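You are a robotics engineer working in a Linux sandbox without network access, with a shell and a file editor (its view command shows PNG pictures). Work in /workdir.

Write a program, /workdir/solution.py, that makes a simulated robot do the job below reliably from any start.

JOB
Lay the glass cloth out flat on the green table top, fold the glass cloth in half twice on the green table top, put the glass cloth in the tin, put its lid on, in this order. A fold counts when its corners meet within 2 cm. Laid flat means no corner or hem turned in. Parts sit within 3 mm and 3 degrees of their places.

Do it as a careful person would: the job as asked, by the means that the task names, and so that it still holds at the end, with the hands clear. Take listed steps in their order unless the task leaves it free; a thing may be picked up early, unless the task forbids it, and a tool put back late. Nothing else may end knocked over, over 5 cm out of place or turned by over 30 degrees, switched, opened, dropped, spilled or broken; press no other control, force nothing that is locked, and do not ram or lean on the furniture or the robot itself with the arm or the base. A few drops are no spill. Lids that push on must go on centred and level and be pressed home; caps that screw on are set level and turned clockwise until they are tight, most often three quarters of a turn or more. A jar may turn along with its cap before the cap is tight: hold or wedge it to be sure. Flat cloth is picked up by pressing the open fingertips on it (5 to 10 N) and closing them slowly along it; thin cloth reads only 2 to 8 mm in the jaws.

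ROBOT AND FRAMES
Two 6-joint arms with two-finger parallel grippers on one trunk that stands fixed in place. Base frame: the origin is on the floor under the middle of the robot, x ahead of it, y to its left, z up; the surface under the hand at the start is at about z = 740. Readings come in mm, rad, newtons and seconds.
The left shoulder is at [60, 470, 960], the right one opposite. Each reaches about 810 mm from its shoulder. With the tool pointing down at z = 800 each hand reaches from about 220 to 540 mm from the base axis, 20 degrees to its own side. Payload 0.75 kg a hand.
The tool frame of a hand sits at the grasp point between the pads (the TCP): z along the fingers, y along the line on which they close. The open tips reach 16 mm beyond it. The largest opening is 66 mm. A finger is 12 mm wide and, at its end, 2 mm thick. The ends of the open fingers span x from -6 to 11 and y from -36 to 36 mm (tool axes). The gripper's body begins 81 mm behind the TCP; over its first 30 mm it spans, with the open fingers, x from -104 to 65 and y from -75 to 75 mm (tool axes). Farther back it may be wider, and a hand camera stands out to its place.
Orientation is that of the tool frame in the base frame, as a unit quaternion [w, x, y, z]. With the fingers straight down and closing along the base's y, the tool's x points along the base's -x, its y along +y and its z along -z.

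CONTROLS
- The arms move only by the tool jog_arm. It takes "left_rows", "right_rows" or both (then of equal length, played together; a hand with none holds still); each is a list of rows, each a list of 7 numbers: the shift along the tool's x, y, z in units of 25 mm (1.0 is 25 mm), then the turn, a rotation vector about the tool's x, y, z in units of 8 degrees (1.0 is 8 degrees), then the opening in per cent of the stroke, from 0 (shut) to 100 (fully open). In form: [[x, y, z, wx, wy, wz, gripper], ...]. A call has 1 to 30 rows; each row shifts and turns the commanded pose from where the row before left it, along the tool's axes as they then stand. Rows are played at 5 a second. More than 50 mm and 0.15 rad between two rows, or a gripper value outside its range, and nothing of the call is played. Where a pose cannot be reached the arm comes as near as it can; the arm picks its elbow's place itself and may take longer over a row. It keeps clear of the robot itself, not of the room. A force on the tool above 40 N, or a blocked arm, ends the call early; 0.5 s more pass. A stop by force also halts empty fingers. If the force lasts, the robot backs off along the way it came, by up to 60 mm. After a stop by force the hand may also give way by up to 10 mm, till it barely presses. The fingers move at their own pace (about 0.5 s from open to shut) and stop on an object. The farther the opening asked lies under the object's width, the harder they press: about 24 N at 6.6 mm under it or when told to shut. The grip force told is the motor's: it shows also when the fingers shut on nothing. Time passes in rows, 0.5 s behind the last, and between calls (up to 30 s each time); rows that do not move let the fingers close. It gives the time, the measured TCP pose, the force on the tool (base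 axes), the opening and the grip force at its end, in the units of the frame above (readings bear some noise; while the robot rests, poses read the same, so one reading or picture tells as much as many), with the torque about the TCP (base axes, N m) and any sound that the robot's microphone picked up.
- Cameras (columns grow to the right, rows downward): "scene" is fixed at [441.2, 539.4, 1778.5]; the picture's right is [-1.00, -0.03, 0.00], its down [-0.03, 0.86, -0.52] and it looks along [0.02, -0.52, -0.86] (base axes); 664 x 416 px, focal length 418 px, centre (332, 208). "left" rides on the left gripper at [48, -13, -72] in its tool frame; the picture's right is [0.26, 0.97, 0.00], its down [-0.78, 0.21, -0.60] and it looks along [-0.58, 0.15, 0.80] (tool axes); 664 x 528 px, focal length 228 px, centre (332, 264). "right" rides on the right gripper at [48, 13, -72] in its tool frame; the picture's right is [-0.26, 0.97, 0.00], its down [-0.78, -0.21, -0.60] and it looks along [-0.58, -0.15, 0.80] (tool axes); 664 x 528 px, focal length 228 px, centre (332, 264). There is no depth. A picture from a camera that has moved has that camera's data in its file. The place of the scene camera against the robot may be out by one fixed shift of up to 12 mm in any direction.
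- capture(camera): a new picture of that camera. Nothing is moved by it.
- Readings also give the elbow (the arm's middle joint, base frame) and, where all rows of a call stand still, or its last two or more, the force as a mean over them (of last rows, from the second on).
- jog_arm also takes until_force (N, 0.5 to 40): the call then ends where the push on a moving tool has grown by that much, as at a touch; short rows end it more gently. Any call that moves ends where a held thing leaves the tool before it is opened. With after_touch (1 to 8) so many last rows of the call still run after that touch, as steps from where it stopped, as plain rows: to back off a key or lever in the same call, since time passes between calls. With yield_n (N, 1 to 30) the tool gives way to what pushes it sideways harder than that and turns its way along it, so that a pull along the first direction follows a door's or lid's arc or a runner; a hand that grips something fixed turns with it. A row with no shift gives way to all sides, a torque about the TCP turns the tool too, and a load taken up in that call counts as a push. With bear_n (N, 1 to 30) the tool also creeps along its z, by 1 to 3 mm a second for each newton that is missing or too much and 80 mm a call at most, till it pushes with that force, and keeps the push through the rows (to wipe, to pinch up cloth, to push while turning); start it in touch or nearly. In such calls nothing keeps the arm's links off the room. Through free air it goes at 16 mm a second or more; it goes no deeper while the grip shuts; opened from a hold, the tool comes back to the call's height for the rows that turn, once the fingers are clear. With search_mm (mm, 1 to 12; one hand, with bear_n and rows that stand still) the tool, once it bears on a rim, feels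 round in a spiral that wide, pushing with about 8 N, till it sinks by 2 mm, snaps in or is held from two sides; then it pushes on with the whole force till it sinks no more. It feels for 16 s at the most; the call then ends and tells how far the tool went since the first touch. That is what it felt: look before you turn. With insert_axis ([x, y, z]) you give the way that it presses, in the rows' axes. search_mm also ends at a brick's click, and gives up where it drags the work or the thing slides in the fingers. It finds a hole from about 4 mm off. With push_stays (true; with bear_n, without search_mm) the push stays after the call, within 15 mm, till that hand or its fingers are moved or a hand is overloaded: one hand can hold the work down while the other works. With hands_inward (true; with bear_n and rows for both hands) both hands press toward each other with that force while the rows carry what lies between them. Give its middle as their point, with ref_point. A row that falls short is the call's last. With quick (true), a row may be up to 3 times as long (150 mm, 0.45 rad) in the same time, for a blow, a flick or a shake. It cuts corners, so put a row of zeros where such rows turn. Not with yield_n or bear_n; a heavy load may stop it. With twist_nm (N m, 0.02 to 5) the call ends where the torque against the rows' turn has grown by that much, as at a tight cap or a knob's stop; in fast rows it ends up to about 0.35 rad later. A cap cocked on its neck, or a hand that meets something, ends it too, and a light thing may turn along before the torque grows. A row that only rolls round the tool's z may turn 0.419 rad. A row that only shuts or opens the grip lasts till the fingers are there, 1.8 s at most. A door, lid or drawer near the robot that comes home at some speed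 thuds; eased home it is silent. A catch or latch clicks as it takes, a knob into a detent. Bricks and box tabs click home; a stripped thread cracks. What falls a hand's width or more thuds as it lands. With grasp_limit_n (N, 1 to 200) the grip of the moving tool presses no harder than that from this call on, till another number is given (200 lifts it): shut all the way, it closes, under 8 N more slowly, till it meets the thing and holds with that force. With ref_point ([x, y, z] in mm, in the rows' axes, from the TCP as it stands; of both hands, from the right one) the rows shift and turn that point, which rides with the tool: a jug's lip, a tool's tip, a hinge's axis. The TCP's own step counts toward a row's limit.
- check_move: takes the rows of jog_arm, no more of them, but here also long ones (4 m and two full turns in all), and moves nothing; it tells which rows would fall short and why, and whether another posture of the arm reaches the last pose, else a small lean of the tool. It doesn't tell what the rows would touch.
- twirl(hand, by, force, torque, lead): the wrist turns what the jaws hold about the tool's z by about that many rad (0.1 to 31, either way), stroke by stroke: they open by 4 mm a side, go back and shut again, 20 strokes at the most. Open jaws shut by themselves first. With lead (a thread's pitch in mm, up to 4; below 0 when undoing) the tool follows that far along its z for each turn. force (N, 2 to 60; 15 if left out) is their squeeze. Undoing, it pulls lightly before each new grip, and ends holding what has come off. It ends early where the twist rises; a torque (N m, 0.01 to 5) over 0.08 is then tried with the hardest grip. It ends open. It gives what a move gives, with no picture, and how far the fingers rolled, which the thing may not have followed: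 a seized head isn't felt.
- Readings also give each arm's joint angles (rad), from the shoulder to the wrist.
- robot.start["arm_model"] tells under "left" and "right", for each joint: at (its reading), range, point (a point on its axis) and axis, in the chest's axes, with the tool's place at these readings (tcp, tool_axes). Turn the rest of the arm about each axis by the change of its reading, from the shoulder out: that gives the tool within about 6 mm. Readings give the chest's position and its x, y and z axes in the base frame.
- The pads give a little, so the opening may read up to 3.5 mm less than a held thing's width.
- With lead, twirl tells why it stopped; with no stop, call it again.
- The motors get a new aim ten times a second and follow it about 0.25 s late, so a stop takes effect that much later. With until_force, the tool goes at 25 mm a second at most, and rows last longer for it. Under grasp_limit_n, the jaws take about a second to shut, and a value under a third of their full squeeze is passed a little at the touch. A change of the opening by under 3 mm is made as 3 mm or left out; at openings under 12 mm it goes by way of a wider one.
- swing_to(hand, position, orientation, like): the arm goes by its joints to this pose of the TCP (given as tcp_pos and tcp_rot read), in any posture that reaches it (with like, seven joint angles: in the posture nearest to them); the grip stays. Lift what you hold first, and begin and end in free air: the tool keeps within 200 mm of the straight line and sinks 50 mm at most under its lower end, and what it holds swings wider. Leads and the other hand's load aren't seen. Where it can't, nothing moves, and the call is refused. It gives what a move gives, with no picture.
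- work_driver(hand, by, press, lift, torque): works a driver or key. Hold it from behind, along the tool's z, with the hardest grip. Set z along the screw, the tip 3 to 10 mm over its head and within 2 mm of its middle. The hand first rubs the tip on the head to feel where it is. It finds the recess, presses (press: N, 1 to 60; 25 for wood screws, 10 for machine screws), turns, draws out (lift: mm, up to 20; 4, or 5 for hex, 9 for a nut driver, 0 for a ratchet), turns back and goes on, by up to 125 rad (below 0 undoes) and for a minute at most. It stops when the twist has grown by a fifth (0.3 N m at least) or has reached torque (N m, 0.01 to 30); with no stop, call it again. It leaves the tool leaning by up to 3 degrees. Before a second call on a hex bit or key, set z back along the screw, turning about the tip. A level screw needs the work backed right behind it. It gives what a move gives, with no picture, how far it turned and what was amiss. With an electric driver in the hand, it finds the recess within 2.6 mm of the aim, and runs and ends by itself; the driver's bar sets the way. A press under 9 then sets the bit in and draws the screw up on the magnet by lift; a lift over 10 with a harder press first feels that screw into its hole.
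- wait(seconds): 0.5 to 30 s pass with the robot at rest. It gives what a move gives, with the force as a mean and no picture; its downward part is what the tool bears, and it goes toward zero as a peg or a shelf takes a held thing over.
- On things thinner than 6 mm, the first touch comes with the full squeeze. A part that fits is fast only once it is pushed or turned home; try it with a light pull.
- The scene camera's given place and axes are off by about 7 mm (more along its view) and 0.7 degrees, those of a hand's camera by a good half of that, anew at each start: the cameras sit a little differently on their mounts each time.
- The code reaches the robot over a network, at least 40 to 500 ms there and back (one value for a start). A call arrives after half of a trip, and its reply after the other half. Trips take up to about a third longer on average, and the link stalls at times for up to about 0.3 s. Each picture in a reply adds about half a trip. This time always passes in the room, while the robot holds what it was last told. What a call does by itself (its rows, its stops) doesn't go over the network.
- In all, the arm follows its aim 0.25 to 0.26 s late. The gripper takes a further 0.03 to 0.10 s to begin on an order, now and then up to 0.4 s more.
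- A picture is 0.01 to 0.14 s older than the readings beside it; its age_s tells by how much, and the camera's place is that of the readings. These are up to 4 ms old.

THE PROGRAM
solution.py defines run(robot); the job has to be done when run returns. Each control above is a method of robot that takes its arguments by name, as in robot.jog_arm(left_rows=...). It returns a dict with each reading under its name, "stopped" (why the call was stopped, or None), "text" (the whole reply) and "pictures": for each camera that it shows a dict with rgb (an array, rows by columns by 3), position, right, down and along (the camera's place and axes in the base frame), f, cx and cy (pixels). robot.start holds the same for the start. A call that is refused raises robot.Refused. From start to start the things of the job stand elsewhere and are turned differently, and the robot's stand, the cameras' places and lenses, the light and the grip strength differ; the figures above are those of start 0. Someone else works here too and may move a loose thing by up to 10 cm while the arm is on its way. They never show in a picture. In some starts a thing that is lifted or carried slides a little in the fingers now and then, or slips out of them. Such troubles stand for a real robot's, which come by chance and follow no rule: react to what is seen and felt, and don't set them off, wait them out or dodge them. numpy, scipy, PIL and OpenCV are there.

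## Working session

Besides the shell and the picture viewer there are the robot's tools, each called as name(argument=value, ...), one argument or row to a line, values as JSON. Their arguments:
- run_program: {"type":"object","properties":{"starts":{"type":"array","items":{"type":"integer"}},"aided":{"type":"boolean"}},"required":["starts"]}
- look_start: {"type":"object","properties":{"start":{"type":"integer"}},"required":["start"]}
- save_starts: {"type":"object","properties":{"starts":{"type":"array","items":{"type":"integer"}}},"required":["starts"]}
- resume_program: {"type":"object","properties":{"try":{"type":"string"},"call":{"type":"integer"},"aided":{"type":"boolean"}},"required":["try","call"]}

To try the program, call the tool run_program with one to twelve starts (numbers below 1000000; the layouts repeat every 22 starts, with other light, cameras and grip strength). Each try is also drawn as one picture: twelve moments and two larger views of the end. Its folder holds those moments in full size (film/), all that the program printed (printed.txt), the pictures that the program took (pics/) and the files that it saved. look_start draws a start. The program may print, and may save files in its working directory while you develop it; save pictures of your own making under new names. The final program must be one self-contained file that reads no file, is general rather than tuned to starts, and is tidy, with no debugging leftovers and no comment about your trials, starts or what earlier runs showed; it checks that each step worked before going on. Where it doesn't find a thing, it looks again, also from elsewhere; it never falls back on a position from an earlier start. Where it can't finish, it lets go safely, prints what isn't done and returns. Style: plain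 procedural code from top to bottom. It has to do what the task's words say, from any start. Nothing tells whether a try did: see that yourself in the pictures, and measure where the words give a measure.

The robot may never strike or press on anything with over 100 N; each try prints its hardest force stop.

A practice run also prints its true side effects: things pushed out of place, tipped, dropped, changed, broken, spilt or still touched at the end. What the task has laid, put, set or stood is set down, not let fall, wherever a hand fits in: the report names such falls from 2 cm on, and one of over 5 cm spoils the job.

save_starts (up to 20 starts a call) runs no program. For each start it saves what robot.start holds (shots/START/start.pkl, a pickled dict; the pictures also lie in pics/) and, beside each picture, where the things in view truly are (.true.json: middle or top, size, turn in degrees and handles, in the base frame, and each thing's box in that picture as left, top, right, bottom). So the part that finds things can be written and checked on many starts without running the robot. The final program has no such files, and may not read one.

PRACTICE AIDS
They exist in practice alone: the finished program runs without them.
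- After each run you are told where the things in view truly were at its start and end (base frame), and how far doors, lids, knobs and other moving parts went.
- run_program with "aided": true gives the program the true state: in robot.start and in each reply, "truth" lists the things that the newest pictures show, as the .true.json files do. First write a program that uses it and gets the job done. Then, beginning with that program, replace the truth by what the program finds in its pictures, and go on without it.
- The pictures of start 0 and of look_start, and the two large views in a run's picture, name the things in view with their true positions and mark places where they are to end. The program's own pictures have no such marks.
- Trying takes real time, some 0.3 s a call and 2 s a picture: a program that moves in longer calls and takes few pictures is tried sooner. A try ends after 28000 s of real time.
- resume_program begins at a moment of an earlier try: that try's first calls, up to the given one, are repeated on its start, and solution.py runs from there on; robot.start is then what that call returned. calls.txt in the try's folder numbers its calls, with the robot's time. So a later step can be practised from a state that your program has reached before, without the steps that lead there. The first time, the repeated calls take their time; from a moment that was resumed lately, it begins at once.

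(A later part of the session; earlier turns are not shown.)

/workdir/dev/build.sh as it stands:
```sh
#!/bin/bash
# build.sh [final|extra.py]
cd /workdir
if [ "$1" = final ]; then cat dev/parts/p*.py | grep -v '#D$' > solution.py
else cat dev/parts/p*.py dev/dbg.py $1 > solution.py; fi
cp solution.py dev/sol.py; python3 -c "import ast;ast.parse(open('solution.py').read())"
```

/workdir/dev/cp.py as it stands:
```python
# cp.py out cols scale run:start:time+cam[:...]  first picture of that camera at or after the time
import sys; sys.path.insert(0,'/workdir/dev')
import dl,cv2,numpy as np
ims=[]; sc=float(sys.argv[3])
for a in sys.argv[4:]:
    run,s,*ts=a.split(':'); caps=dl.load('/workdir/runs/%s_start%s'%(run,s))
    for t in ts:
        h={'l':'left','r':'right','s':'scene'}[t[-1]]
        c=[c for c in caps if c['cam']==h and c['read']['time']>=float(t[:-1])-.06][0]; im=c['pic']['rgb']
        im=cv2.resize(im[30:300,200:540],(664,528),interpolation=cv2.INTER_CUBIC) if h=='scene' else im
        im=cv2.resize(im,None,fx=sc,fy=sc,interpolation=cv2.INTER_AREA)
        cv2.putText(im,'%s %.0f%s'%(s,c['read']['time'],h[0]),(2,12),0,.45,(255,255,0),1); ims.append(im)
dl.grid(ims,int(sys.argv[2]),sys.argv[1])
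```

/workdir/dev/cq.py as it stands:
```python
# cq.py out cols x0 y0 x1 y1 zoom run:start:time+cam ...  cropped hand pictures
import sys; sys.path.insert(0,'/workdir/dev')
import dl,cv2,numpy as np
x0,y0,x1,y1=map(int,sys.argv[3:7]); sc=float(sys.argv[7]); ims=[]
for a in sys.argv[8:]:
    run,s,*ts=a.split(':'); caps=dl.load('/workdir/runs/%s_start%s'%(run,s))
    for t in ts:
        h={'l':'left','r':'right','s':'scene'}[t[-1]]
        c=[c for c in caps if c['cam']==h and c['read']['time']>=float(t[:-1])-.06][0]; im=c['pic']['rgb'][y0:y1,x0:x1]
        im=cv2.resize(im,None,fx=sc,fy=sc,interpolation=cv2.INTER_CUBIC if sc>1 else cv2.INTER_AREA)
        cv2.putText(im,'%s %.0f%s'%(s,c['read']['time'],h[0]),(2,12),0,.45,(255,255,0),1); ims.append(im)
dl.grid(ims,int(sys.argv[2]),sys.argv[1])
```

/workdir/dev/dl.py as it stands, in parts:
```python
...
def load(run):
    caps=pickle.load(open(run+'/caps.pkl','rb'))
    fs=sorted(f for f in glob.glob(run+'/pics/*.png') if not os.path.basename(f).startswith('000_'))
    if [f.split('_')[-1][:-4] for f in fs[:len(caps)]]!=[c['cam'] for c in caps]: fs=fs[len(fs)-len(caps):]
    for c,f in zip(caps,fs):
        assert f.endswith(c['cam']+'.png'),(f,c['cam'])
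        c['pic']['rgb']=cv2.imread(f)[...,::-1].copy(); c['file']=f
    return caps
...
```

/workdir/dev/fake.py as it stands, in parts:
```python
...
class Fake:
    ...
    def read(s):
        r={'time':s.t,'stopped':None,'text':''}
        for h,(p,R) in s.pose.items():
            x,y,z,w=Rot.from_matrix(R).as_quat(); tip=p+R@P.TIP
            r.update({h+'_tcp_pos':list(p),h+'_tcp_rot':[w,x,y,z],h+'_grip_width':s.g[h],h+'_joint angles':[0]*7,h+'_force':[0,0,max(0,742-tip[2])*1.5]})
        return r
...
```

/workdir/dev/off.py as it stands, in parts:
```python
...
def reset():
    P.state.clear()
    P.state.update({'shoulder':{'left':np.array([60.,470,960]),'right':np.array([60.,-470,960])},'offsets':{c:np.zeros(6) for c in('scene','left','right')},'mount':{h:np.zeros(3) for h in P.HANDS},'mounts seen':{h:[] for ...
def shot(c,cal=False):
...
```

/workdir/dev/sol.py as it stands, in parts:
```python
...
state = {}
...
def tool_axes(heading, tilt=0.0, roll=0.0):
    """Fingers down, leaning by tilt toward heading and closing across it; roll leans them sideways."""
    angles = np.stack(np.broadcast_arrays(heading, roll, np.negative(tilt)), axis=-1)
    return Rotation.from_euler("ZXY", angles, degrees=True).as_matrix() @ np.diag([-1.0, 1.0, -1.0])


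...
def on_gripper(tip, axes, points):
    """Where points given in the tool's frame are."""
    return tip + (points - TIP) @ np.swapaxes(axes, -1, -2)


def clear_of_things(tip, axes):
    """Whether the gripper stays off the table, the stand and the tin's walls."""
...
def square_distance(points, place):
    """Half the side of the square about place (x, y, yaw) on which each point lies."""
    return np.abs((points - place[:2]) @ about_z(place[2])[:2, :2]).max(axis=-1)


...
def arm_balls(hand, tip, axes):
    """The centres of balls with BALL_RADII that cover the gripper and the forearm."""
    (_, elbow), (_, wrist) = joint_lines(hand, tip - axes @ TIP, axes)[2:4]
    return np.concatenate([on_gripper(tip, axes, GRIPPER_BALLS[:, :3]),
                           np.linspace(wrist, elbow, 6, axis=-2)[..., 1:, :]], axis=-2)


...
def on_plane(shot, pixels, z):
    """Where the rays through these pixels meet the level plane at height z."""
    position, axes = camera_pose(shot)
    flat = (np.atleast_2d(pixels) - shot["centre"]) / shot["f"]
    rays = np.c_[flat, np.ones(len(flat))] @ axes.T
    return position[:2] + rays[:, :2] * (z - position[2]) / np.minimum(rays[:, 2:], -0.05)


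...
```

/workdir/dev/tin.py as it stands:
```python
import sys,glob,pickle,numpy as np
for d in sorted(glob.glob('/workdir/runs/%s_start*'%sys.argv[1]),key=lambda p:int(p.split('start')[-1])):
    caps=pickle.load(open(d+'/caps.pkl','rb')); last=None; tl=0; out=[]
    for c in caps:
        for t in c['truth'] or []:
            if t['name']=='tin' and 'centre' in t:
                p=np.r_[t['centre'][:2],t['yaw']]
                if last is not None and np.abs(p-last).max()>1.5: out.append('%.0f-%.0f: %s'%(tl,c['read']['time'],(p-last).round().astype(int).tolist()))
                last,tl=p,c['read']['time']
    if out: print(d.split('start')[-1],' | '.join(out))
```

```bash
cd /workdir; cat dev/dep.py; cat dev/dl.py; sed -n '/ENDS lifted/,/ENDS out/p' runs/049_start8/log.txt | cut -c1-170
```

```text
import sys,re,glob
sys.path.insert(0,'/workdir/dev')
from off import *
P._D['truth']={}
rows=[]
for d in sorted(sum((glob.glob('/workdir/runs/%s_start*'%r) for r in sys.argv[1:]),[])):
    L=open(d+'/log.txt').read().split('\n'); caps=None
    for i,l in enumerate(L):
        if ' closed ' not in l or 'left=' not in l or 'right=' not in l: continue
        # strip pinches: last ROUND has folds 1 and a JUDGE/folded
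        r=[x for x in L[:i] if ' ROUND ' in x]
        if not r or r[-1].split()[2]!='1': continue
        pr=[x for x in L[:i] if ' pressed ' in x][-1]; t=float(pr.split()[0])
        lif=[x for x in L[i:] if ' lifted (' in x][0]
        w=[float(v) for v in re.findall(r'[\d.]+',lif.split('lifted')[1])]
        bare=[x.split('bare?')[1] for x in L[i:i+25] if 'bare?' in x]
        caps=caps or dl.load(d); reset()
        for c in caps:
            if c['cam']!='scene' and c['read']['time']<t and c['read']['time']>t-15: shot(c,True)
        out=[]
        for k,h in enumerate(P.HANDS):
            cs=[c for c in caps if c['cam']==h and abs(c['read']['time']-t)<.3]
            if not cs: continue
            s=shot(cs[0],True); tip,ax=P.pose_of(h); g=P.grip_width(h)
            y=ax[:,1]*np.sign(ax[0,1]); inner=tip+g/2*y
            v=P.table_view([s],tip[:2],60,0.5)
            if v['outline'] is None: continue
            o=v['outline'][v['seen']]-inner[:2]; u=P.unit(y[:2]); n=np.array([-u[1],u[0]])*-P.SIDE[h]
            sel=(o@n>8)&(o@n<35)&(o@u<-10)
            out.append('%s d=%5.1f g=%2.0f roll=%4.1f z=%3.1f w=%4.1f'%(h[0],-np.median((o@u)[sel]) if sel.any() else -1,g,np.degrees(np.arcsin(y[2])),tip[2]-740,w[k]))
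        print(d.split('/')[-1].ljust(12),'%4.0f'%t,' | '.join(out),*bare)
import pickle,glob,cv2,numpy as np,json,os
from scipy.spatial.transform import Rotation as Rot
def load(run):
    caps=pickle.load(open(run+'/caps.pkl','rb'))
    fs=sorted(f for f in glob.glob(run+'/pics/*.png') if not os.path.basename(f).startswith('000_'))
    if [f.split('_')[-1][:-4] for f in fs[:len(caps)]]!=[c['cam'] for c in caps]: fs=fs[len(fs)-len(caps):]
    for c,f in zip(caps,fs):
        assert f.endswith(c['cam']+'.png'),(f,c['cam'])
        c['pic']['rgb']=cv2.imread(f)[...,::-1].copy(); c['file']=f
    return caps
def camR(p): return np.array([p['right'],p['down'],p['along']]).T
def proj(p,X):
    q=(np.atleast_2d(X)-p['position'])@camR(p); return q[:,:2]/q[:,2:]*p['f']+[p['cx'],p['cy']]
def thing(c,name):
    for t in c['truth']:
        if t['name']==name and 'centre' in t: return t
def grid(ims,cols,out):
    H=max(i.shape[0] for i in ims);W=max(i.shape[1] for i in ims)
    M=np.zeros(((len(ims)+cols-1)//cols*H,cols*W,3),np.uint8)
    for k,im in enumerate(ims): M[k//cols*H:k//cols*H+im.shape[0],k%cols*W:k%cols*W+im.shape[1]]=im
    cv2.imwrite('/workdir/view/'+out+'.png',M[...,::-1])
def rough_cloth(rgb):
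    f=cv2.GaussianBlur(rgb.astype(np.float32),(0,0),0.8)+4
    L=np.log(f); g=L[...,1]-(L[...,0]+L[...,2])/2; b=L[...,2]-L[...,0]
    gm=np.median(g[g>0.18]); v=np.median(f[...,1][g>0.18])
    return ((g<gm*.5)&(b<0.3)&(f.max(2)>0.5*v)).astype(np.uint8)
268.6 ENDS lifted r top (4 17 13) (5 16 14) low (289 40 -36) (288 41 -39) hp 2 lp 3 max 290 xy 286 tip (0 0 0) ref (334 -55 780) g (2.30 2.30)
268.6 bare? right 0.00 1.00
271.7   . l [212.4 90.0 915.5] lag [1.21 -0.11 -9.5] hd -89 tl 34 ro -0 F [3.0 -5.4 -1.00] g 2.30 w1018
271.7   . r [217.6 -53.3 910.3] lag [-1.14 0.84 -14.7] hd -79 tl 1 ro -1 F [3.2 7.6 -0.80] g 2.30 w1018
273.3   . l [277.2 90.4 891.9] lag [-6.8 0.22 -8.1] hd -92 tl 35 ro -11 F [-3.3 -0.50 -0.20] g 2.30 w1028
273.3   . r [277.4 -54.1 892.1] lag [-6.6 0.11 -7.9] hd -82 tl -1 ro -10 F [-3.4 -1.60 -0.40] g 2.30 w1028
274.9   . l [341.2 90.5 844.1] lag [-7.8 0.35 -7.9] hd -93 tl 36 ro -26 F [-4.7 1.90 1.50] g 2.30 w1040
274.9   . r [341.4 -54.6 843.0] lag [-7.6 -0.35 -9.0] hd -81 tl -3 ro -25 F [-5.4 -3.4 0.80] g 2.30 w1040
275.8   . l [341.4 90.4 843.8] lag [-7.6 0.19 -8.2] hd -93 tl 35 ro -26 F [-3.6 2.70 0.60] g 2.30 w1047
275.8   . r [341.7 -54.4 843.1] lag [-7.3 -0.16 -8.9] hd -81 tl -3 ro -25 F [-5.6 -3.5 0.00] g 2.30 w1047
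275.8 TRUE out open 0.26 top 856.0 ((353 -70 854) (454 -51 744) (454 -52 741) (352 -72 855))
275.8 ENDS out r top (-102 20 115) (-101 18 114) low (0 0 4) (0 0 1) hp 2 lp 3 max 154 xy 104 tip (-112 3 103) ref (454 -52 740) g (2.30 2.30)
```

```bash
cd /workdir; cat > dev/reg.py <<'E'
import sys,re,glob,numpy as np
rows=[]
num=lambda s:[float(v) for v in re.findall(r'-?\d+\.?\d*',s)]
for d in sorted(sum((glob.glob('/workdir/runs/%s_start*'%r) for r in sys.argv[1:]),[])):
    L=open(d+'/log.txt').read().split('\n')
    for i,l in enumerate(L):
        if ' ENDS brushed' not in l: continue
        P=L[:i+1]; last=lambda k:max(j for j,x in enumerate(P) if k in x)
        try: il,io,ila,iu=last('ENDS lifted'),last('ENDS out'),last('ENDS laid'),last('ENDS up')
        except ValueError: continue
        if not il<io<ila<iu: continue
        h=l.split()[3]; f=lambda j:num(P[j].split('top')[1])
        b=f(i)
        if max(abs(b[0]),abs(b[3]))>60: continue
        drag=[num(x.split('[')[1].split(']')[0]) for x in P[il:io] if '  . '+h in x][0]
        drag2=[num(x.split('[')[1].split(']')[0]) for x in P[il:io] if '  . ' in x and '  . '+h not in x][0]
        low=num(P[last(' lower ')].split('lower')[1]); est=low[0] if h=='l' else low[2]
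        side=num(P[max(j for j,x in enumerate(P[:il]) if 'folded?' in x)].split('folded?')[1])[:4]
        o,la,u=f(io),f(ila),f(iu)
        ref=o[19]; tipl=la[16]+la[19]
        O=max(b[0],b[3]); T=min(b[0],b[3]); moved=u[19]-la[19]
        rows.append([O,T,tipl,drag[0],drag[2],ref,est,(side[0]+side[2])/2,moved,la[18],max(o[6],o[9])])
        print(d.split('/')[-1].ljust(12),h,'O %3.0f T %3.0f tipl %5.1f drag %5.1f %5.1f | %5.1f ref %3.0f est %5.1f tot %5.1f moved %3.0f zl %2.0f'%(O,T,tipl,drag[0],drag[2],drag2[2],ref,est,(side[0]+side[2])/2,moved,la[18]),
          ' A %5.1f'%(O+moved-(tipl-est)),' F %5.1f'%(est-drag[0]+.6*(drag[2]-915)-(side[0]+side[2])/2+350))
E
python3 dev/reg.py 049 048 047 046 045 044
```

```text
047_start6   l O   4 T  -8 tipl 397.0 drag 213.9 913.5 | 910.8 ref 432 est 428.7 tot 354.8 moved  12 zl  9  A  47.7  F 209.1
048_start10  l O -44 T -59 tipl 369.0 drag 216.1 921.3 | 922.0 ref 398 est 396.0 tot 349.7 moved   0 zl 18  A -17.0  F 184.0
048_start13  l O   9 T -14 tipl 408.0 drag 219.9 921.3 | 916.6 ref 436 est 442.9 tot 348.8 moved   0 zl 19  A  43.9  F 228.0
048_start3   l O  -2 T -12 tipl 403.0 drag 216.0 912.7 | 915.7 ref 438 est 437.2 tot 350.0 moved  12 zl  9  A  44.2  F 219.9
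048_start6   l O  10 T -20 tipl 390.0 drag 214.4 908.7 | 920.9 ref 423 est 421.6 tot 348.7 moved   5 zl  9  A  46.6  F 204.7
048_start9   l O  -3 T -10 tipl 400.0 drag 217.9 910.1 | 919.0 ref 434 est 434.6 tot 342.7 moved  14 zl  9  A  45.6  F 221.1
049_start0   l O  26 T   2 tipl 399.0 drag 220.8 921.0 | 921.0 ref 424 est 428.3 tot 353.0 moved   0 zl 19  A  55.3  F 208.1
049_start1   l O  22 T  20 tipl 406.0 drag 220.8 920.9 | 922.4 ref 430 est 432.7 tot 356.1 moved   0 zl 22  A  48.7  F 209.3
049_start10  l O  30 T  14 tipl 395.0 drag 219.1 921.5 | 923.3 ref 431 est 424.6 tot 347.7 moved   1 zl 17  A  60.6  F 211.7
049_start2   l O  28 T  26 tipl 391.0 drag 220.2 923.6 | 923.1 ref 412 est 418.1 tot 350.9 moved   2 zl 19  A  57.1  F 202.2
049_start3   l O  26 T   6 tipl 401.0 drag 221.2 921.2 | 922.2 ref 429 est 430.0 tot 356.2 moved   1 zl 17  A  56.0  F 206.3
049_start4   l O  20 T   2 tipl 404.0 drag 221.6 922.1 | 920.3 ref 432 est 434.2 tot 352.9 moved   1 zl 18  A  51.2  F 214.0
049_start5   r O  16 T   6 tipl 407.0 drag 220.3 921.1 | 922.5 ref 440 est 436.7 tot 358.9 moved   0 zl 17  A  45.7  F 211.2
049_start6   l O  23 T  19 tipl 411.0 drag 222.9 921.4 | 921.1 ref 448 est 442.1 tot 355.1 moved   0 zl 17  A  54.1  F 218.0
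049_start7   r O   2 T  -4 tipl 405.0 drag 222.4 921.0 | 922.7 ref 434 est 432.8 tot 356.9 moved   0 zl 19  A  29.8  F 207.1
049_start8   r O  -6 T -12 tipl 420.0 drag 217.6 910.3 | 915.5 ref 454 est 449.0 tot 339.2 moved  12 zl  7  A  35.0  F 239.4
049_start9   l O  19 T  16 tipl 422.0 drag 221.2 921.6 | 921.1 ref 447 est 450.7 tot 348.1 moved  -1 zl 18  A  46.7  F 235.3
```

```bash
cd /workdir; for s in 1 2 3 5 6 7 8 9 10; do echo "== $s"; grep -E "TRUE (PADBEFORE|PADTAKEN|INTIN|TIN) |grips" runs/049_start$s/log.txt | tail -6 | cut -c1-150; done; sed -n '/PAIRS PADBEFORE/,/PAIRS TIN/p' runs/049_start9/log.txt | cut -c1-150
```

```text
== 1
353.2 TRUE PADBEFORE open 0.27 top 757.0 ((309 -41 742) (318 -21 750) (313 -26 757) (309 -42 741))
375.0 TRUE PADTAKEN open 0.25 top 767.0 ((312 -37 742) (322 -20 750) (317 -27 757) (311 -38 741))
375.0 grips 4.2
380.4 TRUE INTIN open 0.24 top 782.0 ((332 -288 748) (342 -286 759) (336 -318 770) (332 -289 747))
380.4 grips 4.0
387.3 TRUE TIN open 0.25 top 766.0 ((332 -288 747) (342 -285 758) (335 -292 763) (332 -289 745))
== 2
427.9 TRUE PADBEFORE open 0.27 top 755.0 ((328 -19 744) (335 7 741) (332 -1 755) (328 -24 742))
455.4 TRUE PADTAKEN open 0.26 top 772.0 ((328 -4 743) (336 22 742) (333 13 756) (328 -8 742))
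455.4 grips 9.9
461.5 TRUE INTIN open 0.23 top 786.0 ((341 -285 749) (344 -271 762) (338 -288 766) (341 -285 747))
461.5 grips 7.8
469.8 TRUE TIN open 0.26 top 766.0 ((341 -285 749) (344 -271 762) (338 -287 766) (341 -285 747))
== 3
491.6 grips 8.4
496.6 TRUE INTIN open 0.25 top 777.0 ((336 -285 751) (344 -271 759) (337 -293 755) (339 -281 751))
496.6 grips 8.4
502.9 TRUE TIN open 0.26 top 766.0 ((336 -285 751) (344 -271 759) (336 -293 755) (339 -281 751))
504.9 TRUE TIN open 0.26 top 766.0 ((336 -285 751) (344 -271 759) (336 -293 755) (339 -281 751))
543.2 TRUE TIN open 0.18 top 801.0 ((271 26 741) (294 29 744) (259 60 741) (335 -40 741))
== 5
343.7 TRUE PADBEFORE open 0.27 top 760.0 ((489 70 741) (486 54 743) (485 55 741) (492 61 745))
358.6 TRUE PADTAKEN open 0.26 top 766.0 ((489 73 741) (486 58 743) (486 58 741) (491 60 746))
358.6 grips 8.3
363.6 TRUE INTIN open 0.26 top 774.0 ((501 -190 748) (497 -192 747) (497 -193 745) (505 -208 750))
363.6 grips 8.3
369.0 TRUE TIN open 0.27 top 767.0 ((500 -190 748) (497 -191 747) (497 -193 745) (505 -207 750))
== 6
320.3 TRUE PADBEFORE open 0.27 top 758.0 ((309 -44 741) (305 -46 742) (319 -20 741) (324 -24 743))
336.7 TRUE PADTAKEN open 0.26 top 763.0 ((312 -19 741) (309 -21 742) (325 5 741) (330 -6 744))
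336.7 grips 8.4
342.1 TRUE INTIN open 0.25 top 778.0 ((326 -275 746) (325 -276 747) (341 -271 768) (339 -283 756))
342.1 grips 8.4
348.8 TRUE TIN open 0.26 top 768.0 ((326 -275 746) (325 -276 747) (341 -271 768) (339 -283 756))
== 7
379.2 grips 7.9
385.4 TRUE INTIN open 0.26 top 772.0 ((486 -180 751) (473 -177 747) (481 -179 745) (490 -193 749))
385.4 grips 7.9
393.7 TRUE TIN open 0.26 top 766.0 ((486 -180 750) (473 -177 747) (481 -179 745) (490 -193 748))
397.2 TRUE TIN open 0.26 top 766.0 ((486 -180 750) (473 -177 747) (481 -179 745) (490 -193 748))
434.2 TRUE TIN open 0.22 top 780.0 ((394 97 741) (415 48 745) (419 19 741) (363 97 741))
== 8
337.9 grips 3.6
343.2 TRUE INTIN open 0.23 top 794.0 ((478 -198 755) (489 -191 747) (491 -193 745) (481 -211 757))
343.2 grips 3.5
349.4 TRUE TIN open 0.26 top 767.0 ((477 -197 755) (489 -190 747) (491 -192 745) (481 -210 757))
351.2 TRUE TIN open 0.26 top 767.0 ((477 -197 755) (489 -190 747) (491 -192 745) (481 -210 757))
383.9 TRUE TIN open 0.19 top 783.0 ((354 71 746) (358 83 743) (368 64 741) (352 97 741))
== 9
392.3 grips 9.8
398.3 TRUE INTIN open 0.25 top 772.0 ((320 -385 748) (327 -378 752) (325 -397 759) (322 -388 746))
398.3 grips 9.8
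406.3 TRUE TIN open 0.26 top 765.0 ((320 -385 748) (327 -377 752) (325 -397 759) (322 -388 746))
409.7 TRUE TIN open 0.26 top 765.0 ((320 -385 748) (327 -377 752) (325 -397 759) (322 -388 746))
450.4 TRUE TIN open 0.17 top 785.0 ((324 -58 741) (336 -58 741) (315 -41 741) (334 -77 741))
== 10
414.7 grips 5.5
420.7 TRUE INTIN open 0.23 top 794.0 ((326 -318 746) (321 -302 745) (314 -324 751) (327 -310 745))
420.7 grips 3.0
427.5 TRUE TIN open 0.27 top 770.0 ((326 -317 746) (322 -300 745) (315 -322 751) (328 -309 745))
430.1 TRUE TIN open 0.27 top 770.0 ((326 -317 746) (322 -300 745) (315 -322 751) (328 -309 745))
466.8 TRUE TIN open 0.21 top 775.0 ((244 -12 741) (245 29 741) (231 34 741) (304 -12 741))
373.2 PAIRS PADBEFORE (6 10 17 18 22 23)
376.4   . r [404.8 -295.8 820.3] lag [4.0 -2.18 5.3] hd 2 tl 1 ro 7 F [0.70 0.30 2.70] g 65.5 w1395
376.4 corner right [400.9 -296.3] ()
378.6   . r [404.1 -289.2 763.0] lag [3.5 1.33 4.0] hd 2 tl 1 ro 7 F [0.60 2.00 1.00] g 45.6 w1399
380.6   . r [400.7 -289.1 763.2] lag [3.5 2.73 4.2] hd 3 tl 1 ro 7 F [0.80 1.60 1.90] g 45.6 w1400
380.6 landing right=[0.01 1.40 23.2]
382.5   . r [397.8 -290.3 745.6] lag [3.2 2.98 4.6] hd 3 tl 1 ro 7 F [0.40 0.20 2.50] g 45.6 w1405
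382.5 pressed right=([0.56 1.59 5.6] 0.04)
384.1   . r [397.0 -290.8 743.4] lag [4.3 3.4 5.9] hd 3 tl 1 ro 7 F [1.00 0.20 9.2] g 45.4 w1411
384.1 pressed right=([-0.24 1.06 3.4] 6.6)
384.1 depth right 10.0
386.6   . r [397.8 -286.6 743.0] lag [5.9 -13.3 6.5] hd 1 tl 0 ro 11 F [-6.7 -10.8 18.4] g 24.7 w1427
388.5 LOST stopped in row 1 (right hand): the held thing left the tool; the commanded pose is now the measured one ((right [405.2 -278.5 759.5] [399.8
388.5   . r [397.6 -276.1 742.3] lag [0.00 0.00 0.00] hd 2 tl 1 ro 12 F [-0.10 -0.20 1.60] g 14.2 w1437
390.5   . r [397.6 -276.5 742.5] lag [-0.01 -0.35 0.11] hd 2 tl 1 ro 11 F [-0.50 0.20 2.40] g 10.1 w1451
390.5 closed right=([0.35 15.4 2.45] 10.1)
392.3   . r [394.4 -274.8 747.7] lag [-1.96 -3.9 -6.3] hd 2 tl 0 ro 11 F [0.90 0.60 -3.1] g 9.8 w1463
392.3 lifted (9.8)
392.3 TRUE PADTAKEN open 0.25 top 763.0 ((310 -126 742) (318 -113 742) (321 -120 750) (311 -132 741))
392.3 PAIRS PADTAKEN (6 11 15 15 18 20)
392.3 grips 9.8
398.3   . r [403.9 -546.3 756.5] lag [-2.87 5.0 0.48] hd 2 tl -0 ro 1 F [-3.3 1.70 1.00] g 9.8 w1508
398.3 TRUE INTIN open 0.25 top 772.0 ((320 -385 748) (327 -378 752) (325 -397 759) (322 -388 746))
398.3 PAIRS INTIN (4 11 13 16 17 20)
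398.3 grips 9.8
399.8   . r [405.4 -546.5 754.2] lag [-1.34 4.8 0.22] hd 2 tl 0 ro 1 F [-2.00 1.10 1.50] g 9.8 w1517
401.3   . r [405.7 -545.8 753.9] lag [-1.07 5.6 -0.09] hd 2 tl 0 ro 1 F [-3.7 1.60 1.40] g 30.0 w1525
402.9   . r [402.0 -545.7 831.6] lag [-4.7 5.7 -8.4] hd 2 tl -1 ro 1 F [-0.40 -0.20 -3.4] g 30.0 w1532
405.2   . r [413.1 -484.0 1073.1] lag [-4.9 -0.59 -7.5] hd -2 tl -1 ro 0 F [-1.70 -0.30 -2.20] g 66.0 w1534
406.3 find right tin (0.23 [405.8 -482.8 0.52]) 148
406.3 calibrated scene=[1.84 1.55 0.32 -0.08 -0.12 -0.06] left=[-0.33 -0.19 -0.00 -0.29 -0.83 -2.74] right=[0.58 0.06 0.02 -2.19 0.58 -6.1] left=[3.1 
406.3 TRUE tin (410.0 -480.0 765.0) -90.0 tilt 0
406.3 TRUE TIN open 0.26 top 765.0 ((320 -385 748) (327 -377 752) (325 -397 759) (322 -388 746))
406.3 PAIRS TIN (4 11 13 16 17 21)
```

```bash
cd /workdir; for s in 0 3 4 10; do grep -E "ENDS done" runs/049_start$s/log.txt | cut -c1-60; done; python3 dev/cq.py a 4 150 120 520 440 1.3 049:0:272l:277l 049:10:318.9l:324l 049:4:0l >/dev/null 2>&1; grep -E "ENDS done|JUDGE 2" runs/049_start3/log.txt runs/049_start4/log.txt | cut -c1-60
```

```text
272.0 ENDS done l top (0 -3 10) (26 -6 1) low (0 0 6) (0 0 1
444.7 ENDS done l top (4 4 9) (25 4 1) low (-4 2 3) (4 -2 2)
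469.4 ENDS done l top (4 2 11) (22 4 8) low (2 8 6) (-2 -8 5
318.9 ENDS done l top (13 5 3) (29 2 1) low (-1 -1 3) (1 1 1
runs/049_start3/log.txt:444.7 ENDS done l top (4 4 9) (25 4 
runs/049_start3/log.txt:451.7 JUDGE 2 False 29.1
runs/049_start3/log.txt:470.2 JUDGE 2 True 29.2
runs/049_start4/log.txt:469.4 ENDS done l top (4 2 11) (22 4
runs/049_start4/log.txt:476.7 JUDGE 2 False 26.4
runs/049_start4/log.txt:502.9 JUDGE 2 True 25.3
```

```bash
cd /workdir; python3 dev/cp.py a 4 0.6 049:0:272l:277l 049:10:318.9l:324l 049:3:444.7l:451l 049:4:469.4l:476l
```

```text
(no output)
```

View /workdir/view/a.png

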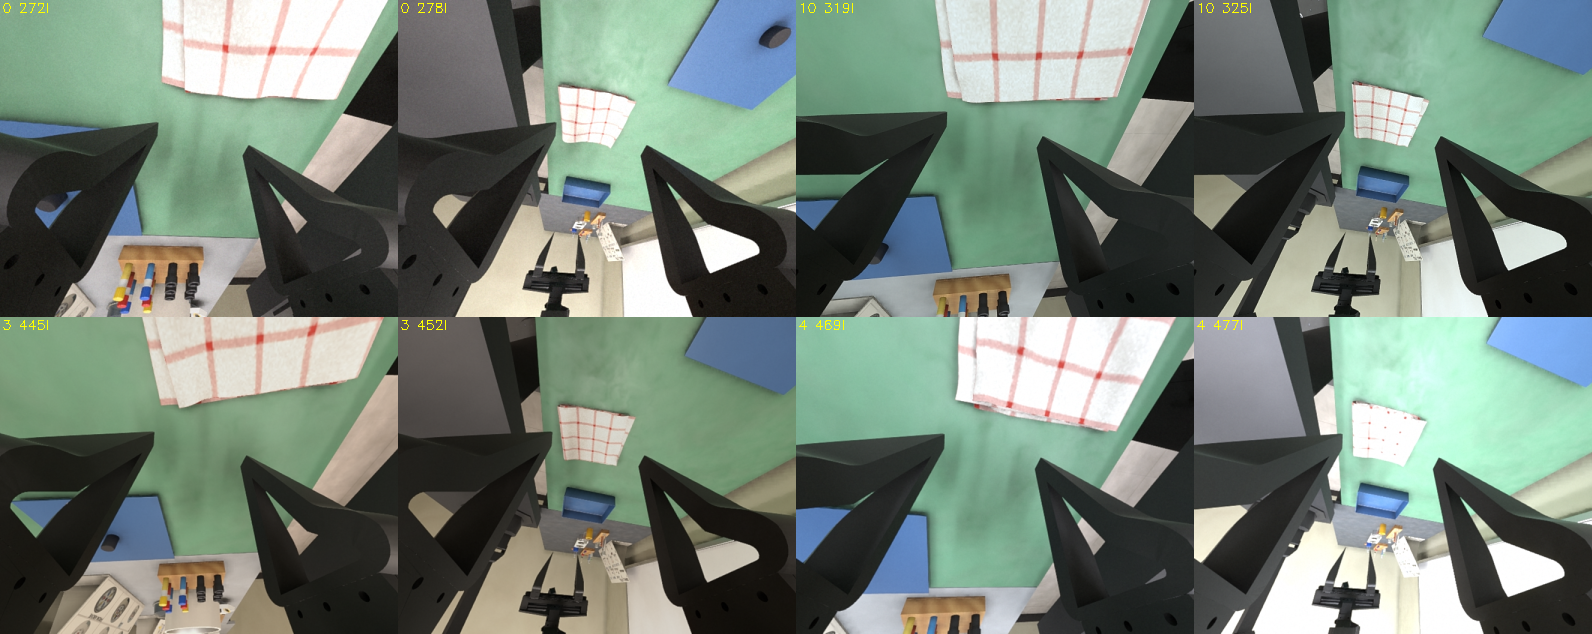

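```bash
cd /workdir; cat dev/off.py; python3 dev/cp.py a 4 0.6 049:1:387.3r 049:2:469.8r 049:3:502.9r 049:5:369r 049:6:348.8r 049:7:393.7r 049:8:349.4r 049:9:406.3r 049:10:427.5r 049:0:380r; grep "PAIRS TIN" runs/049_start0/log.txt
```

```text
# offline helpers
import os,sys,glob,pickle
os.environ['DLOG']='/tmp/dlog.txt'; os.environ['DPRE']='/tmp/dd/d'
os.system('rm -rf /tmp/dd /tmp/dlog.txt; mkdir -p /tmp/dd')
sys.path.insert(0,'/workdir/dev')
import numpy as np, cv2, dl
import sol as P
np.set_printoptions(suppress=True,linewidth=200,precision=1)
def reset():
    P.state.clear()
    P.state.update({'shoulder':{'left':np.array([60.,470,960]),'right':np.array([60.,-470,960])},'offsets':{c:np.zeros(6) for c in('scene','left','right')},'mount':{h:np.zeros(3) for h in P.HANDS},'mounts seen':{h:[] for h in P.HANDS},'table colour':{},'sightings':[],'adrift':set()})
def shot(c,cal=False):
    P.state['readings']=c['read']
    s=P.prepare(c['cam'],c['pic'])
    if cal:
        P.state['offsets']=c['cal']['offsets']; P.state['mount']=dict(c['cal']['mount'])
        for k in('tin','top'):
            if c['cal'].get(k) is not None: P.state[k]=c['cal'][k]
    for t in c['truth'] or []:
        if 'centre' in t: P._D['truth'][t['name']]=t
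    return s
def sheet(out,cols=6,sc=1.,pat='/tmp/dd/d*.png'):
    ims=[cv2.imread(f) for f in sorted(glob.glob(pat))]
    dl.grid([cv2.resize(i,None,fx=sc,fy=sc,interpolation=cv2.INTER_AREA)[...,::-1] for i in ims],cols,out)
379.3 PAIRS TIN (5 15 18 31 34 48)
381.2 PAIRS TIN (5 15 18 31 34 48)
418.6 PAIRS TIN (19 23 38 204 223 234)
```

View /workdir/view/a.png

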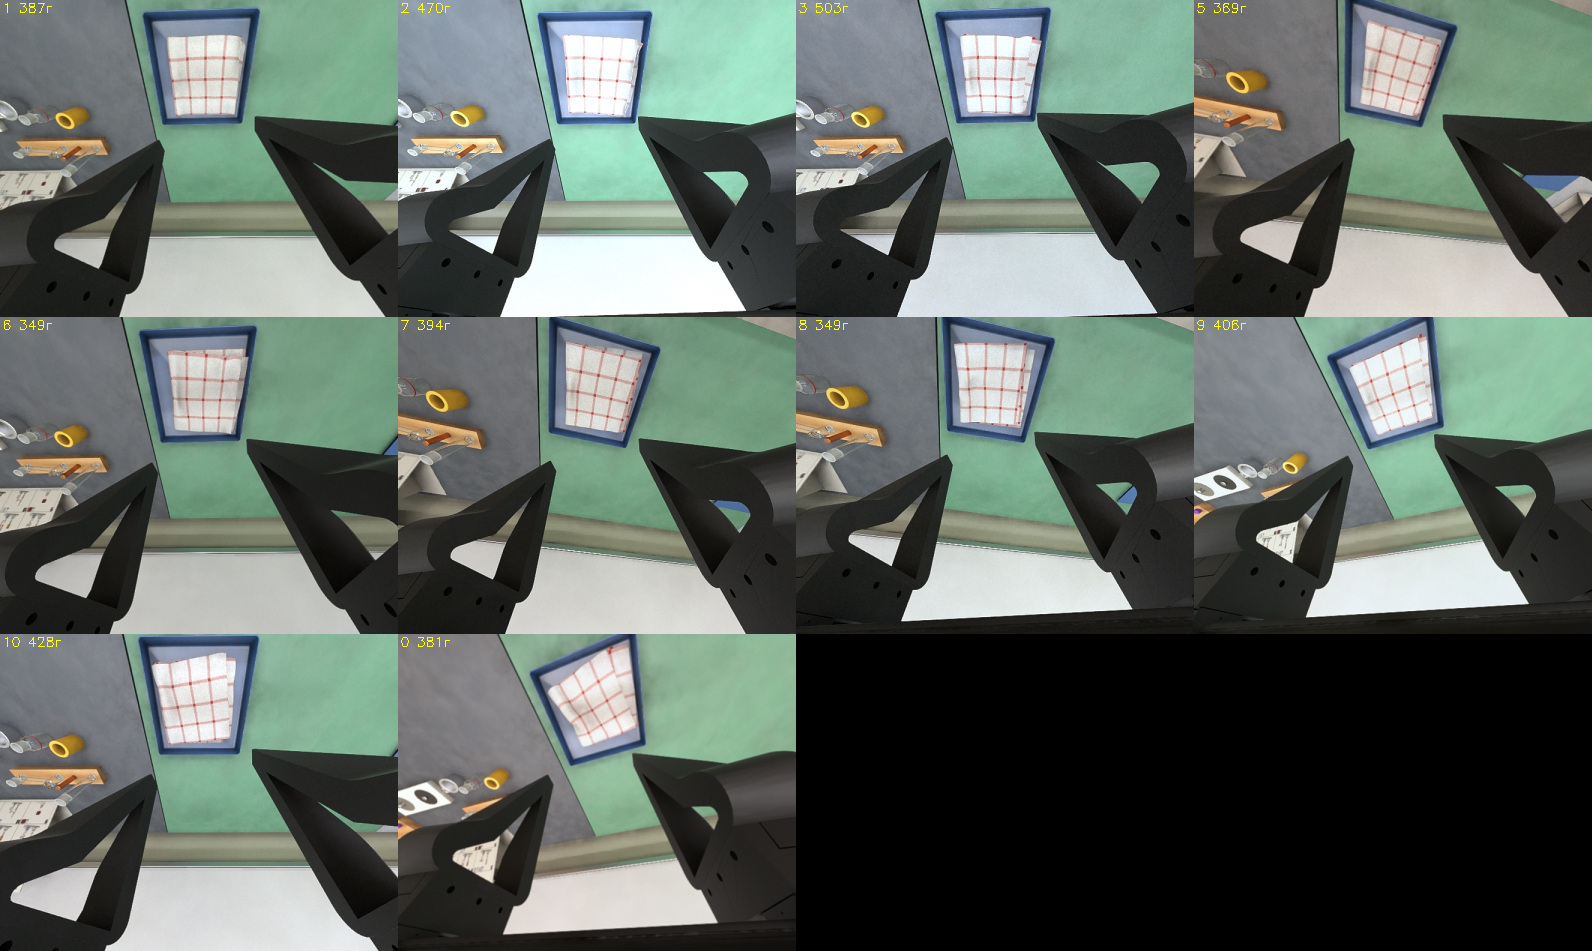

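```bash
cd /workdir; dev/build.sh; cat > dev/t14.py <<'E'
import sys; sys.path.insert(0,'/workdir/dev')
from off import *
for s,t in ((1,387.3),(2,469.8),(3,502.9),(5,369),(6,348.8),(7,393.7),(8,349.4),(9,406.3),(10,427.5),(0,379.3)):
    caps=dl.load('/workdir/runs/049_start%d'%s); reset()
    cs=[c for c in caps if c['cam']=='right' and c['read']['time']<t+.1]
    for c in cs[-4:]: sh=shot(c,True)
    log=np.log(sh['smooth']+6); tint=log[...,2]-log[...,0]; b0=P.state['table colour']['right'][1]
    H,W=tint.shape; px=np.dstack(np.meshgrid(np.arange(W),np.arange(H))).reshape(-1,2)
    sd=P.square_distance(P.on_plane(sh,px,748),P.state['tin']).reshape(H,W)
    m=(sd<105)&(sh['smooth'].max(2)>.55*sh['light'])
    print(s,'b0 %.2f'%b0,'light %.0f'%sh['light'],np.histogram(tint[m]-b0,np.arange(-.3,.32,.03))[0]//20)
print(np.arange(-.3,.32,.03).round(2).tolist())
E
python3 dev/t14.py
```

```text
1 b0 0.13 light 170 [ 39  37  41  59 267 230   9   8   7   8  12  64  73  89  43  42   7   0   0   0]
2 b0 0.21 light 202 [ 24  34  46  51  74 244 237   5   8   8  17  92 101  68  38   3   0   0   0   0]
3 b0 0.17 light 171 [ 35  36  30  38  52 152 172 190   8   7  10  64 103  89  46  19   1   0   0   0]
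5 b0 0.06 light 158 [ 57  47  41  45  69 311 128  11   9   9  14  64  71  57  45  44   2   0   0   0]
6 b0 0.10 light 171 [ 49  37  37  44 112 388  34   6   8   6  14  70  71  56  35  58  12   0   0   0]
7 b0 0.09 light 149 [ 54  41  37  43  65 304 144  13   9   9  14  70  30  49  51  41   5   0   0   0]
8 b0 0.13 light 152 [ 56  45  43  42  48 109 299  84   7   8   9  28  69  80  51  24  16   1   0   0]
9 b0 0.13 light 197 [ 25  35  41  41  51  97 209 257   9   9  16  71  71  49  41   2   1   0   0   0]
10 b0 0.12 light 164 [ 48  40  38  50  80 309 227  11   6  11  15  69  68  68  62   9   3   0   0   0]
0 b0 0.05 light 188 [ 31  42  43  43  56 144 162 152 118  11  35  44  59  74  13   2   0   0   0   0]
[-0.3, -0.27, -0.24, -0.21, -0.18, -0.15, -0.12, -0.09, -0.06, -0.03, -0.0, 0.03, 0.06, 0.09, 0.12, 0.15, 0.18, 0.21, 0.24, 0.27, 0.3]
```

```bash
cd /workdir; python3 dev/tin.py 049; python3 - <<'E'
import re
for s,a,b in ((5,0,0),):pass
E
```

```text
5 69-110: [0, -14, 0] | 427-434: [-7, -2, 1] | 462-477: [-8, -4, 0]
7 100-153: [0, -3, 1]
8 88-135: [3, -12, 3]
16 456-507: [23, -32, -13]
```

```bash
cd /workdir; f(){ awk -v a=$2 -v b=$3 '$1>=a && $1<=b' runs/049_start$1/log.txt | grep -E "\. r|lay|LOST|TURN|pull" | cut -c1-130 | tail -$4; }; echo 5; f 5 69 110 9; echo 8; f 8 88 135 9; echo 16; f 16 456 507 10; grep -E " top " runs/049_start{5,16}/log.txt | grep middle
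```

```text
5
 94.3   . r [440.5 -96.6 1132.9] lag [0.51 5.1 -7.1] hd -45 tl -1 ro 29 F [5.8 6.7 4.3] g 2.10 w290
 95.1   . r [436.2 -97.7 1132.7] lag [-3.8 10.0 -7.3] hd -45 tl -1 ro 29 F [6.1 9.5 3.0] g 2.10 w293
 95.1 lay 700.0 268.0
 97.5   . r [694.6 -94.8 1114.7] lag [-5.4 5.0 -5.3] hd 4 tl 68 ro 40 F [-6.1 -5.9 -0.60] g 2.10 w303
102.7   . r [269.0 -97.1 744.6] lag [1.00 2.75 -2.44] hd 5 tl 0 ro -0 F [3.4 6.7 -2.10] g 2.10 w322
103.4   . r [269.3 -96.5 744.1] lag [1.28 3.3 1.12] hd 5 tl 0 ro 0 F [2.10 3.9 0.90] g 2.10 w325
104.6   . r [268.5 -97.7 743.3] lag [0.53 2.12 0.34] hd 5 tl 0 ro 0 F [1.40 2.90 0.00] g 23.9 w329
105.8   . r [266.4 -136.0 745.5] lag [-1.56 1.86 -2.52] hd 5 tl -0 ro -0 F [2.30 3.9 -2.60] g 23.9 w333
107.1   . r [263.4 -141.6 823.6] lag [-4.6 -3.8 -6.4] hd 5 tl -1 ro -1 F [-0.30 -0.20 -2.60] g 23.9 w336
8
118.5   . r [433.6 -129.8 1135.1] lag [-6.4 7.8 -4.9] hd 29 tl 20 ro 1 F [5.9 8.4 4.6] g 2.10 w378
118.5 lay 700.0 268.0
120.7   . r [693.9 -126.3 1115.7] lag [-6.1 3.1 -4.2] hd 28 tl 70 ro 1 F [-7.8 -3.2 -2.90] g 2.10 w386
125.6   . r [269.9 -124.5 747.3] lag [1.90 4.8 0.32] hd 28 tl 1 ro 1 F [2.10 5.5 -1.30] g 2.10 w404
126.4   . r [270.6 -123.4 746.8] lag [2.56 6.0 3.8] hd 28 tl 1 ro 1 F [1.60 2.70 -0.40] g 2.10 w406
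127.5   . r [270.1 -124.1 746.7] lag [2.14 5.3 3.7] hd 28 tl 1 ro 1 F [0.60 1.20 0.40] g 24.1 w409
128.7   . r [265.9 -161.2 746.4] lag [-2.10 6.2 -1.56] hd 28 tl 0 ro 1 F [2.70 4.7 -2.40] g 23.9 w414
130.1   . r [263.5 -168.8 824.6] lag [-4.5 -1.43 -5.4] hd 28 tl -0 ro 0 F [-0.70 -0.70 -2.70] g 24.1 w415
133.3   . r [437.5 -141.6 1015.7] lag [-3.5 -2.26 1.28] hd 90 tl 16 ro 0 F [-5.2 -3.9 -2.30] g 65.7 w419
16
484.9   . r [435.7 -8.0 1129.5] lag [-4.3 6.8 -10.5] hd -1 tl 24 ro 30 F [2.70 6.5 0.60] g 1.80 w1621
486.1   . r [433.0 -9.5 1129.2] lag [-7.0 11.2 -10.8] hd -1 tl 24 ro 30 F [5.4 11.9 4.4] g 1.80 w1628
486.1 lay 173.7 610.0
488.6   . r [170.7 -9.2 1105.6] lag [-3.1 0.91 0.60] hd -0 tl 15 ro 1 F [-0.80 -4.1 -4.9] g 1.80 w1640
494.8   . r [606.5 3.3 761.4] lag [-3.5 13.4 14.4] hd 69 tl 42 ro -19 F [-0.60 2.20 9.4] g 1.80 w1665
496.0   . r [607.1 3.3 761.4] lag [-2.90 13.5 18.4] hd 69 tl 42 ro -20 F [-4.3 -1.30 9.9] g 1.80 w1670
497.6   . r [607.1 3.4 760.8] lag [-2.91 13.5 17.8] hd 69 tl 42 ro -20 F [-6.8 -4.3 11.7] g 23.8 w1676
499.1   . r [602.7 -25.7 761.8] lag [-7.3 22.4 13.8] hd 70 tl 42 ro -20 F [5.8 7.4 7.2] g 23.8 w1681
501.1   . r [602.8 -46.4 810.9] lag [-7.2 1.73 -19.1] hd 70 tl 39 ro -18 F [4.0 2.50 -2.80] g 23.8 w1688
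505.0   . r [438.5 -51.7 1000.6] lag [1.51 -2.81 -10.2] hd 90 tl 17 ro 1 F [-2.20 -2.70 -2.60] g 66.0 w1692
runs/049_start5/log.txt:  9.3 top [[207.6 -432.2] [931.9 566.1]] middle 46.5
runs/049_start16/log.txt: 13.2 top [[209.7 -336.6] [930.6 664.2]] middle 150.8
```

```bash
cd /workdir; cat > /tmp/q.py <<'E'
import sys; sys.path.insert(0,'/workdir/dev')
from off import *
reset(); P.state['tin']=np.array([410,-180,0.])
ax=P.tool_axes(69,42,-19); tip=np.array([610,-10,747.])
b=P.on_gripper(tip,ax,P.GRIPPER_HULL); print(np.c_[b,P.square_distance(b[:,:2],P.state['tin'])]); print(P.clear_of_things(tip,ax))
print(P.arm_balls('right',tip,ax))
E
python3 /tmp/q.py; grep -E "TRUE tin " runs/049_start16/log.txt | head -3; grep calibrated runs/049_start16/log.txt | tail -1 | cut -c1-400
```

```text
[[ 545.6  -84.   761.5  135.6]
 [ 537.4 -101.9  765.2  127.4]
 [ 497.6  -49.1  780.6  130.9]
 [ 500.1  -18.2  805.9  161.8]
 [ 549.6   29.6  875.3  209.6]
 [ 540.1   38.3  909.9  218.3]
 [ 535.4  -32.6  759.9  147.4]
 [ 537.6   -4.8  782.7  175.2]
 [ 593.3 -102.3  779.1  183.3]
 [ 585.1 -120.2  782.8  175.1]
 [ 630.   -99.9  829.5  220. ]
 [ 632.5  -69.1  854.8  222.5]
 [ 593.7   12.7  891.6  192.7]
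 [ 584.3   21.4  926.2  201.4]
 [ 630.7  -69.2  795.1  220.7]
 [ 633.   -41.4  817.8  223. ]]
False
[[ 600.5  -18.2  764.3]
 [ 560.1  -35.   788.7]
 [ 598.9  -49.9  803.1]
 [ 563.8 -101.2  777.5]
 [ 551.   -40.4  875.3]
 [ 555.2    0.8  906.8]
 [ 542.3  -85.5  852.1]
 [ 526.  -104.3  876.7]
 [ 509.7 -123.1  901.3]
 [ 611.5  -87.   847.1]
 [ 585.   -76.8  837.3]
 [ 558.6  -66.6  827.5]
 [ 532.1  -56.5  817.8]
 [ 505.6  -46.3  808. ]
 [ 466.8 -156.2  927.3]
 [ 424.  -189.2  953.3]
 [ 381.2 -222.2  979.2]
 [ 338.4 -255.3 1005.2]
 [ 295.6 -288.3 1031.2]]
  7.8 TRUE tin lid (415.0 484.0 757.0) 57.0 tilt 0
 13.2 TRUE tin (410.0 -180.0 765.0) -90.0 tilt 0
 17.2 TRUE tin lid (415.0 484.0 757.0) 57.0 tilt 0
 13.2 calibrated scene=[2.17 7.3 -0.91 0.02 -0.19 -0.69] left=[1.96 0.03 -0.12 -4.8 0.47 -1.38] right=[-1.15 -0.21 0.20 3.4 1.15 -0.85] left=[0.15 -0.47 -4.6] right=[-4.2 -0.39 6.0] ([414.0 485.4 56.5] [406.6 -175.2 0.15]) 1.61
```

```bash
cd /workdir; f(){ awk -v a=$2 -v b=$3 '$1>=a && $1<=b' runs/049_start$1/log.txt | grep -E "\. r|lay|LOST|TURN|pull" | cut -c1-130 | head -$4; }; echo 5; f 5 69 94 16; echo 8; f 8 88 116 16
```

```text
5
 69.4   . r [406.0 -127.4 820.9] lag [0.04 0.87 5.9] hd -45 tl 20 ro 0 F [1.10 0.90 1.50] g 66.0 w176
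 71.0   . r [426.4 -141.6 759.7] lag [-1.95 7.3 6.7] hd -45 tl 19 ro 1 F [0.60 2.30 2.90] g 32.0 w182
 73.0   . r [427.7 -146.9 758.5] lag [-2.54 9.4 5.5] hd -44 tl 19 ro 1 F [-0.90 2.10 3.0] g 31.7 w192
 74.7   . r [426.2 -149.4 742.7] lag [-0.72 9.7 8.1] hd -45 tl 20 ro 1 F [0.00 1.60 4.8] g 31.7 w201
 76.1   . r [427.1 -149.0 742.0] lag [2.29 11.9 11.9] hd -45 tl 20 ro 2 F [0.10 4.1 11.1] g 31.7 w207
 78.0   . r [433.2 -144.6 742.1] lag [1.34 9.5 13.0] hd -45 tl 20 ro 2 F [-2.30 -1.20 10.8] g 22.1 w217
 79.5   . r [434.9 -143.3 742.2] lag [3.0 10.7 13.2] hd -45 tl 20 ro 2 F [-2.00 0.20 10.3] g 13.8 w225
 85.3   . r [435.9 -142.8 742.3] lag [4.0 11.2 13.2] hd -45 tl 20 ro 2 F [0.70 1.30 10.4] g 4.6 w252
 87.1   . r [431.8 -149.8 746.9] lag [-5.6 -0.44 -7.1] hd -46 tl 20 ro -1 F [-1.80 -1.00 -1.60] g 2.10 w260
 90.2   . r [441.2 -59.9 1126.2] lag [1.20 -0.14 -13.8] hd -45 tl -0 ro 28 F [-0.70 -1.70 -2.80] g 2.10 w274
 91.0   . r [439.8 -67.8 1131.3] lag [-0.16 3.9 -8.7] hd -45 tl -0 ro 29 F [6.5 7.3 4.7] g 2.10 w277
 91.8   . r [439.8 -80.2 1132.2] lag [-0.19 3.6 -7.8] hd -46 tl -1 ro 29 F [5.2 6.3 3.7] g 2.10 w280
 92.7   . r [440.6 -85.9 1131.7] lag [0.57 3.8 -8.3] hd -45 tl -1 ro 29 F [5.8 5.7 4.2] g 2.10 w284
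 93.5   . r [439.8 -92.3 1132.8] lag [-0.23 3.4 -7.2] hd -45 tl -1 ro 29 F [5.7 7.2 4.5] g 2.10 w287
8
 89.2   . r [381.4 14.6 757.8] lag [-3.2 2.72 4.8] hd 40 tl 8 ro 0 F [-3.1 -5.0 1.30] g 37.7 w276
 91.1   . r [387.0 12.6 758.7] lag [-0.78 3.5 5.7] hd 40 tl 9 ro 0 F [-3.4 -3.1 1.90] g 37.7 w282
 92.9   . r [385.6 11.0 741.5] lag [1.29 6.9 9.6] hd 40 tl 9 ro 1 F [-0.10 -0.10 4.3] g 37.7 w288
 94.3   . r [385.8 11.0 741.4] lag [3.3 9.7 15.1] hd 40 tl 10 ro 1 F [1.70 2.50 11.2] g 37.6 w293
 95.8   . r [390.1 7.4 741.0] lag [17.5 -5.7 15.8] hd 39 tl 9 ro -0 F [-4.1 -12.1 13.5] g 23.5 w299
 96.8   . r [390.4 8.2 741.0] lag [17.9 -4.9 15.8] hd 39 tl 9 ro 0 F [-2.60 -11.3 11.3] g 14.5 w303
102.6   . r [390.3 8.7 741.0] lag [17.8 -4.4 15.8] hd 39 tl 9 ro -0 F [-0.80 -8.1 13.9] g 6.7 w318
104.3   . r [378.3 20.4 755.4] lag [0.42 -0.53 1.41] hd 40 tl 8 ro 0 F [-3.9 -5.2 1.90] g 2.10 w325
107.3   . r [441.3 -37.3 1128.0] lag [1.25 -1.75 -12.0] hd 27 tl 39 ro 0 F [0.80 1.00 -0.90] g 2.10 w338
108.2   . r [435.9 -50.0 1142.6] lag [-4.1 -2.39 2.55] hd 28 tl 35 ro 1 F [-4.0 -4.1 -3.0] g 2.10 w342
109.0   . r [438.9 -57.9 1134.5] lag [-1.07 1.73 -5.5] hd 28 tl 35 ro 0 F [4.8 6.3 4.2] g 2.10 w346
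109.8   . r [436.3 -74.9 1142.4] lag [-3.7 -3.3 2.43] hd 28 tl 31 ro 0 F [-5.3 -5.2 -4.5] g 2.10 w349
110.6   . r [439.4 -82.4 1133.8] lag [-0.59 1.15 -6.2] hd 28 tl 30 ro 0 F [5.5 6.2 3.8] g 2.10 w351
111.4   . r [438.4 -88.2 1133.4] lag [-1.56 1.43 -6.6] hd 28 tl 30 ro 0 F [5.5 6.9 3.7] g 2.10 w354
112.4   . r [438.3 -95.1 1134.0] lag [-1.66 0.52 -6.0] hd 28 tl 30 ro 0 F [4.4 6.0 4.2] g 2.10 w357
113.4   . r [435.6 -104.3 1141.1] lag [-4.4 -2.70 1.07] hd 28 tl 25 ro 1 F [-4.8 -5.7 -3.9] g 2.10 w360
```

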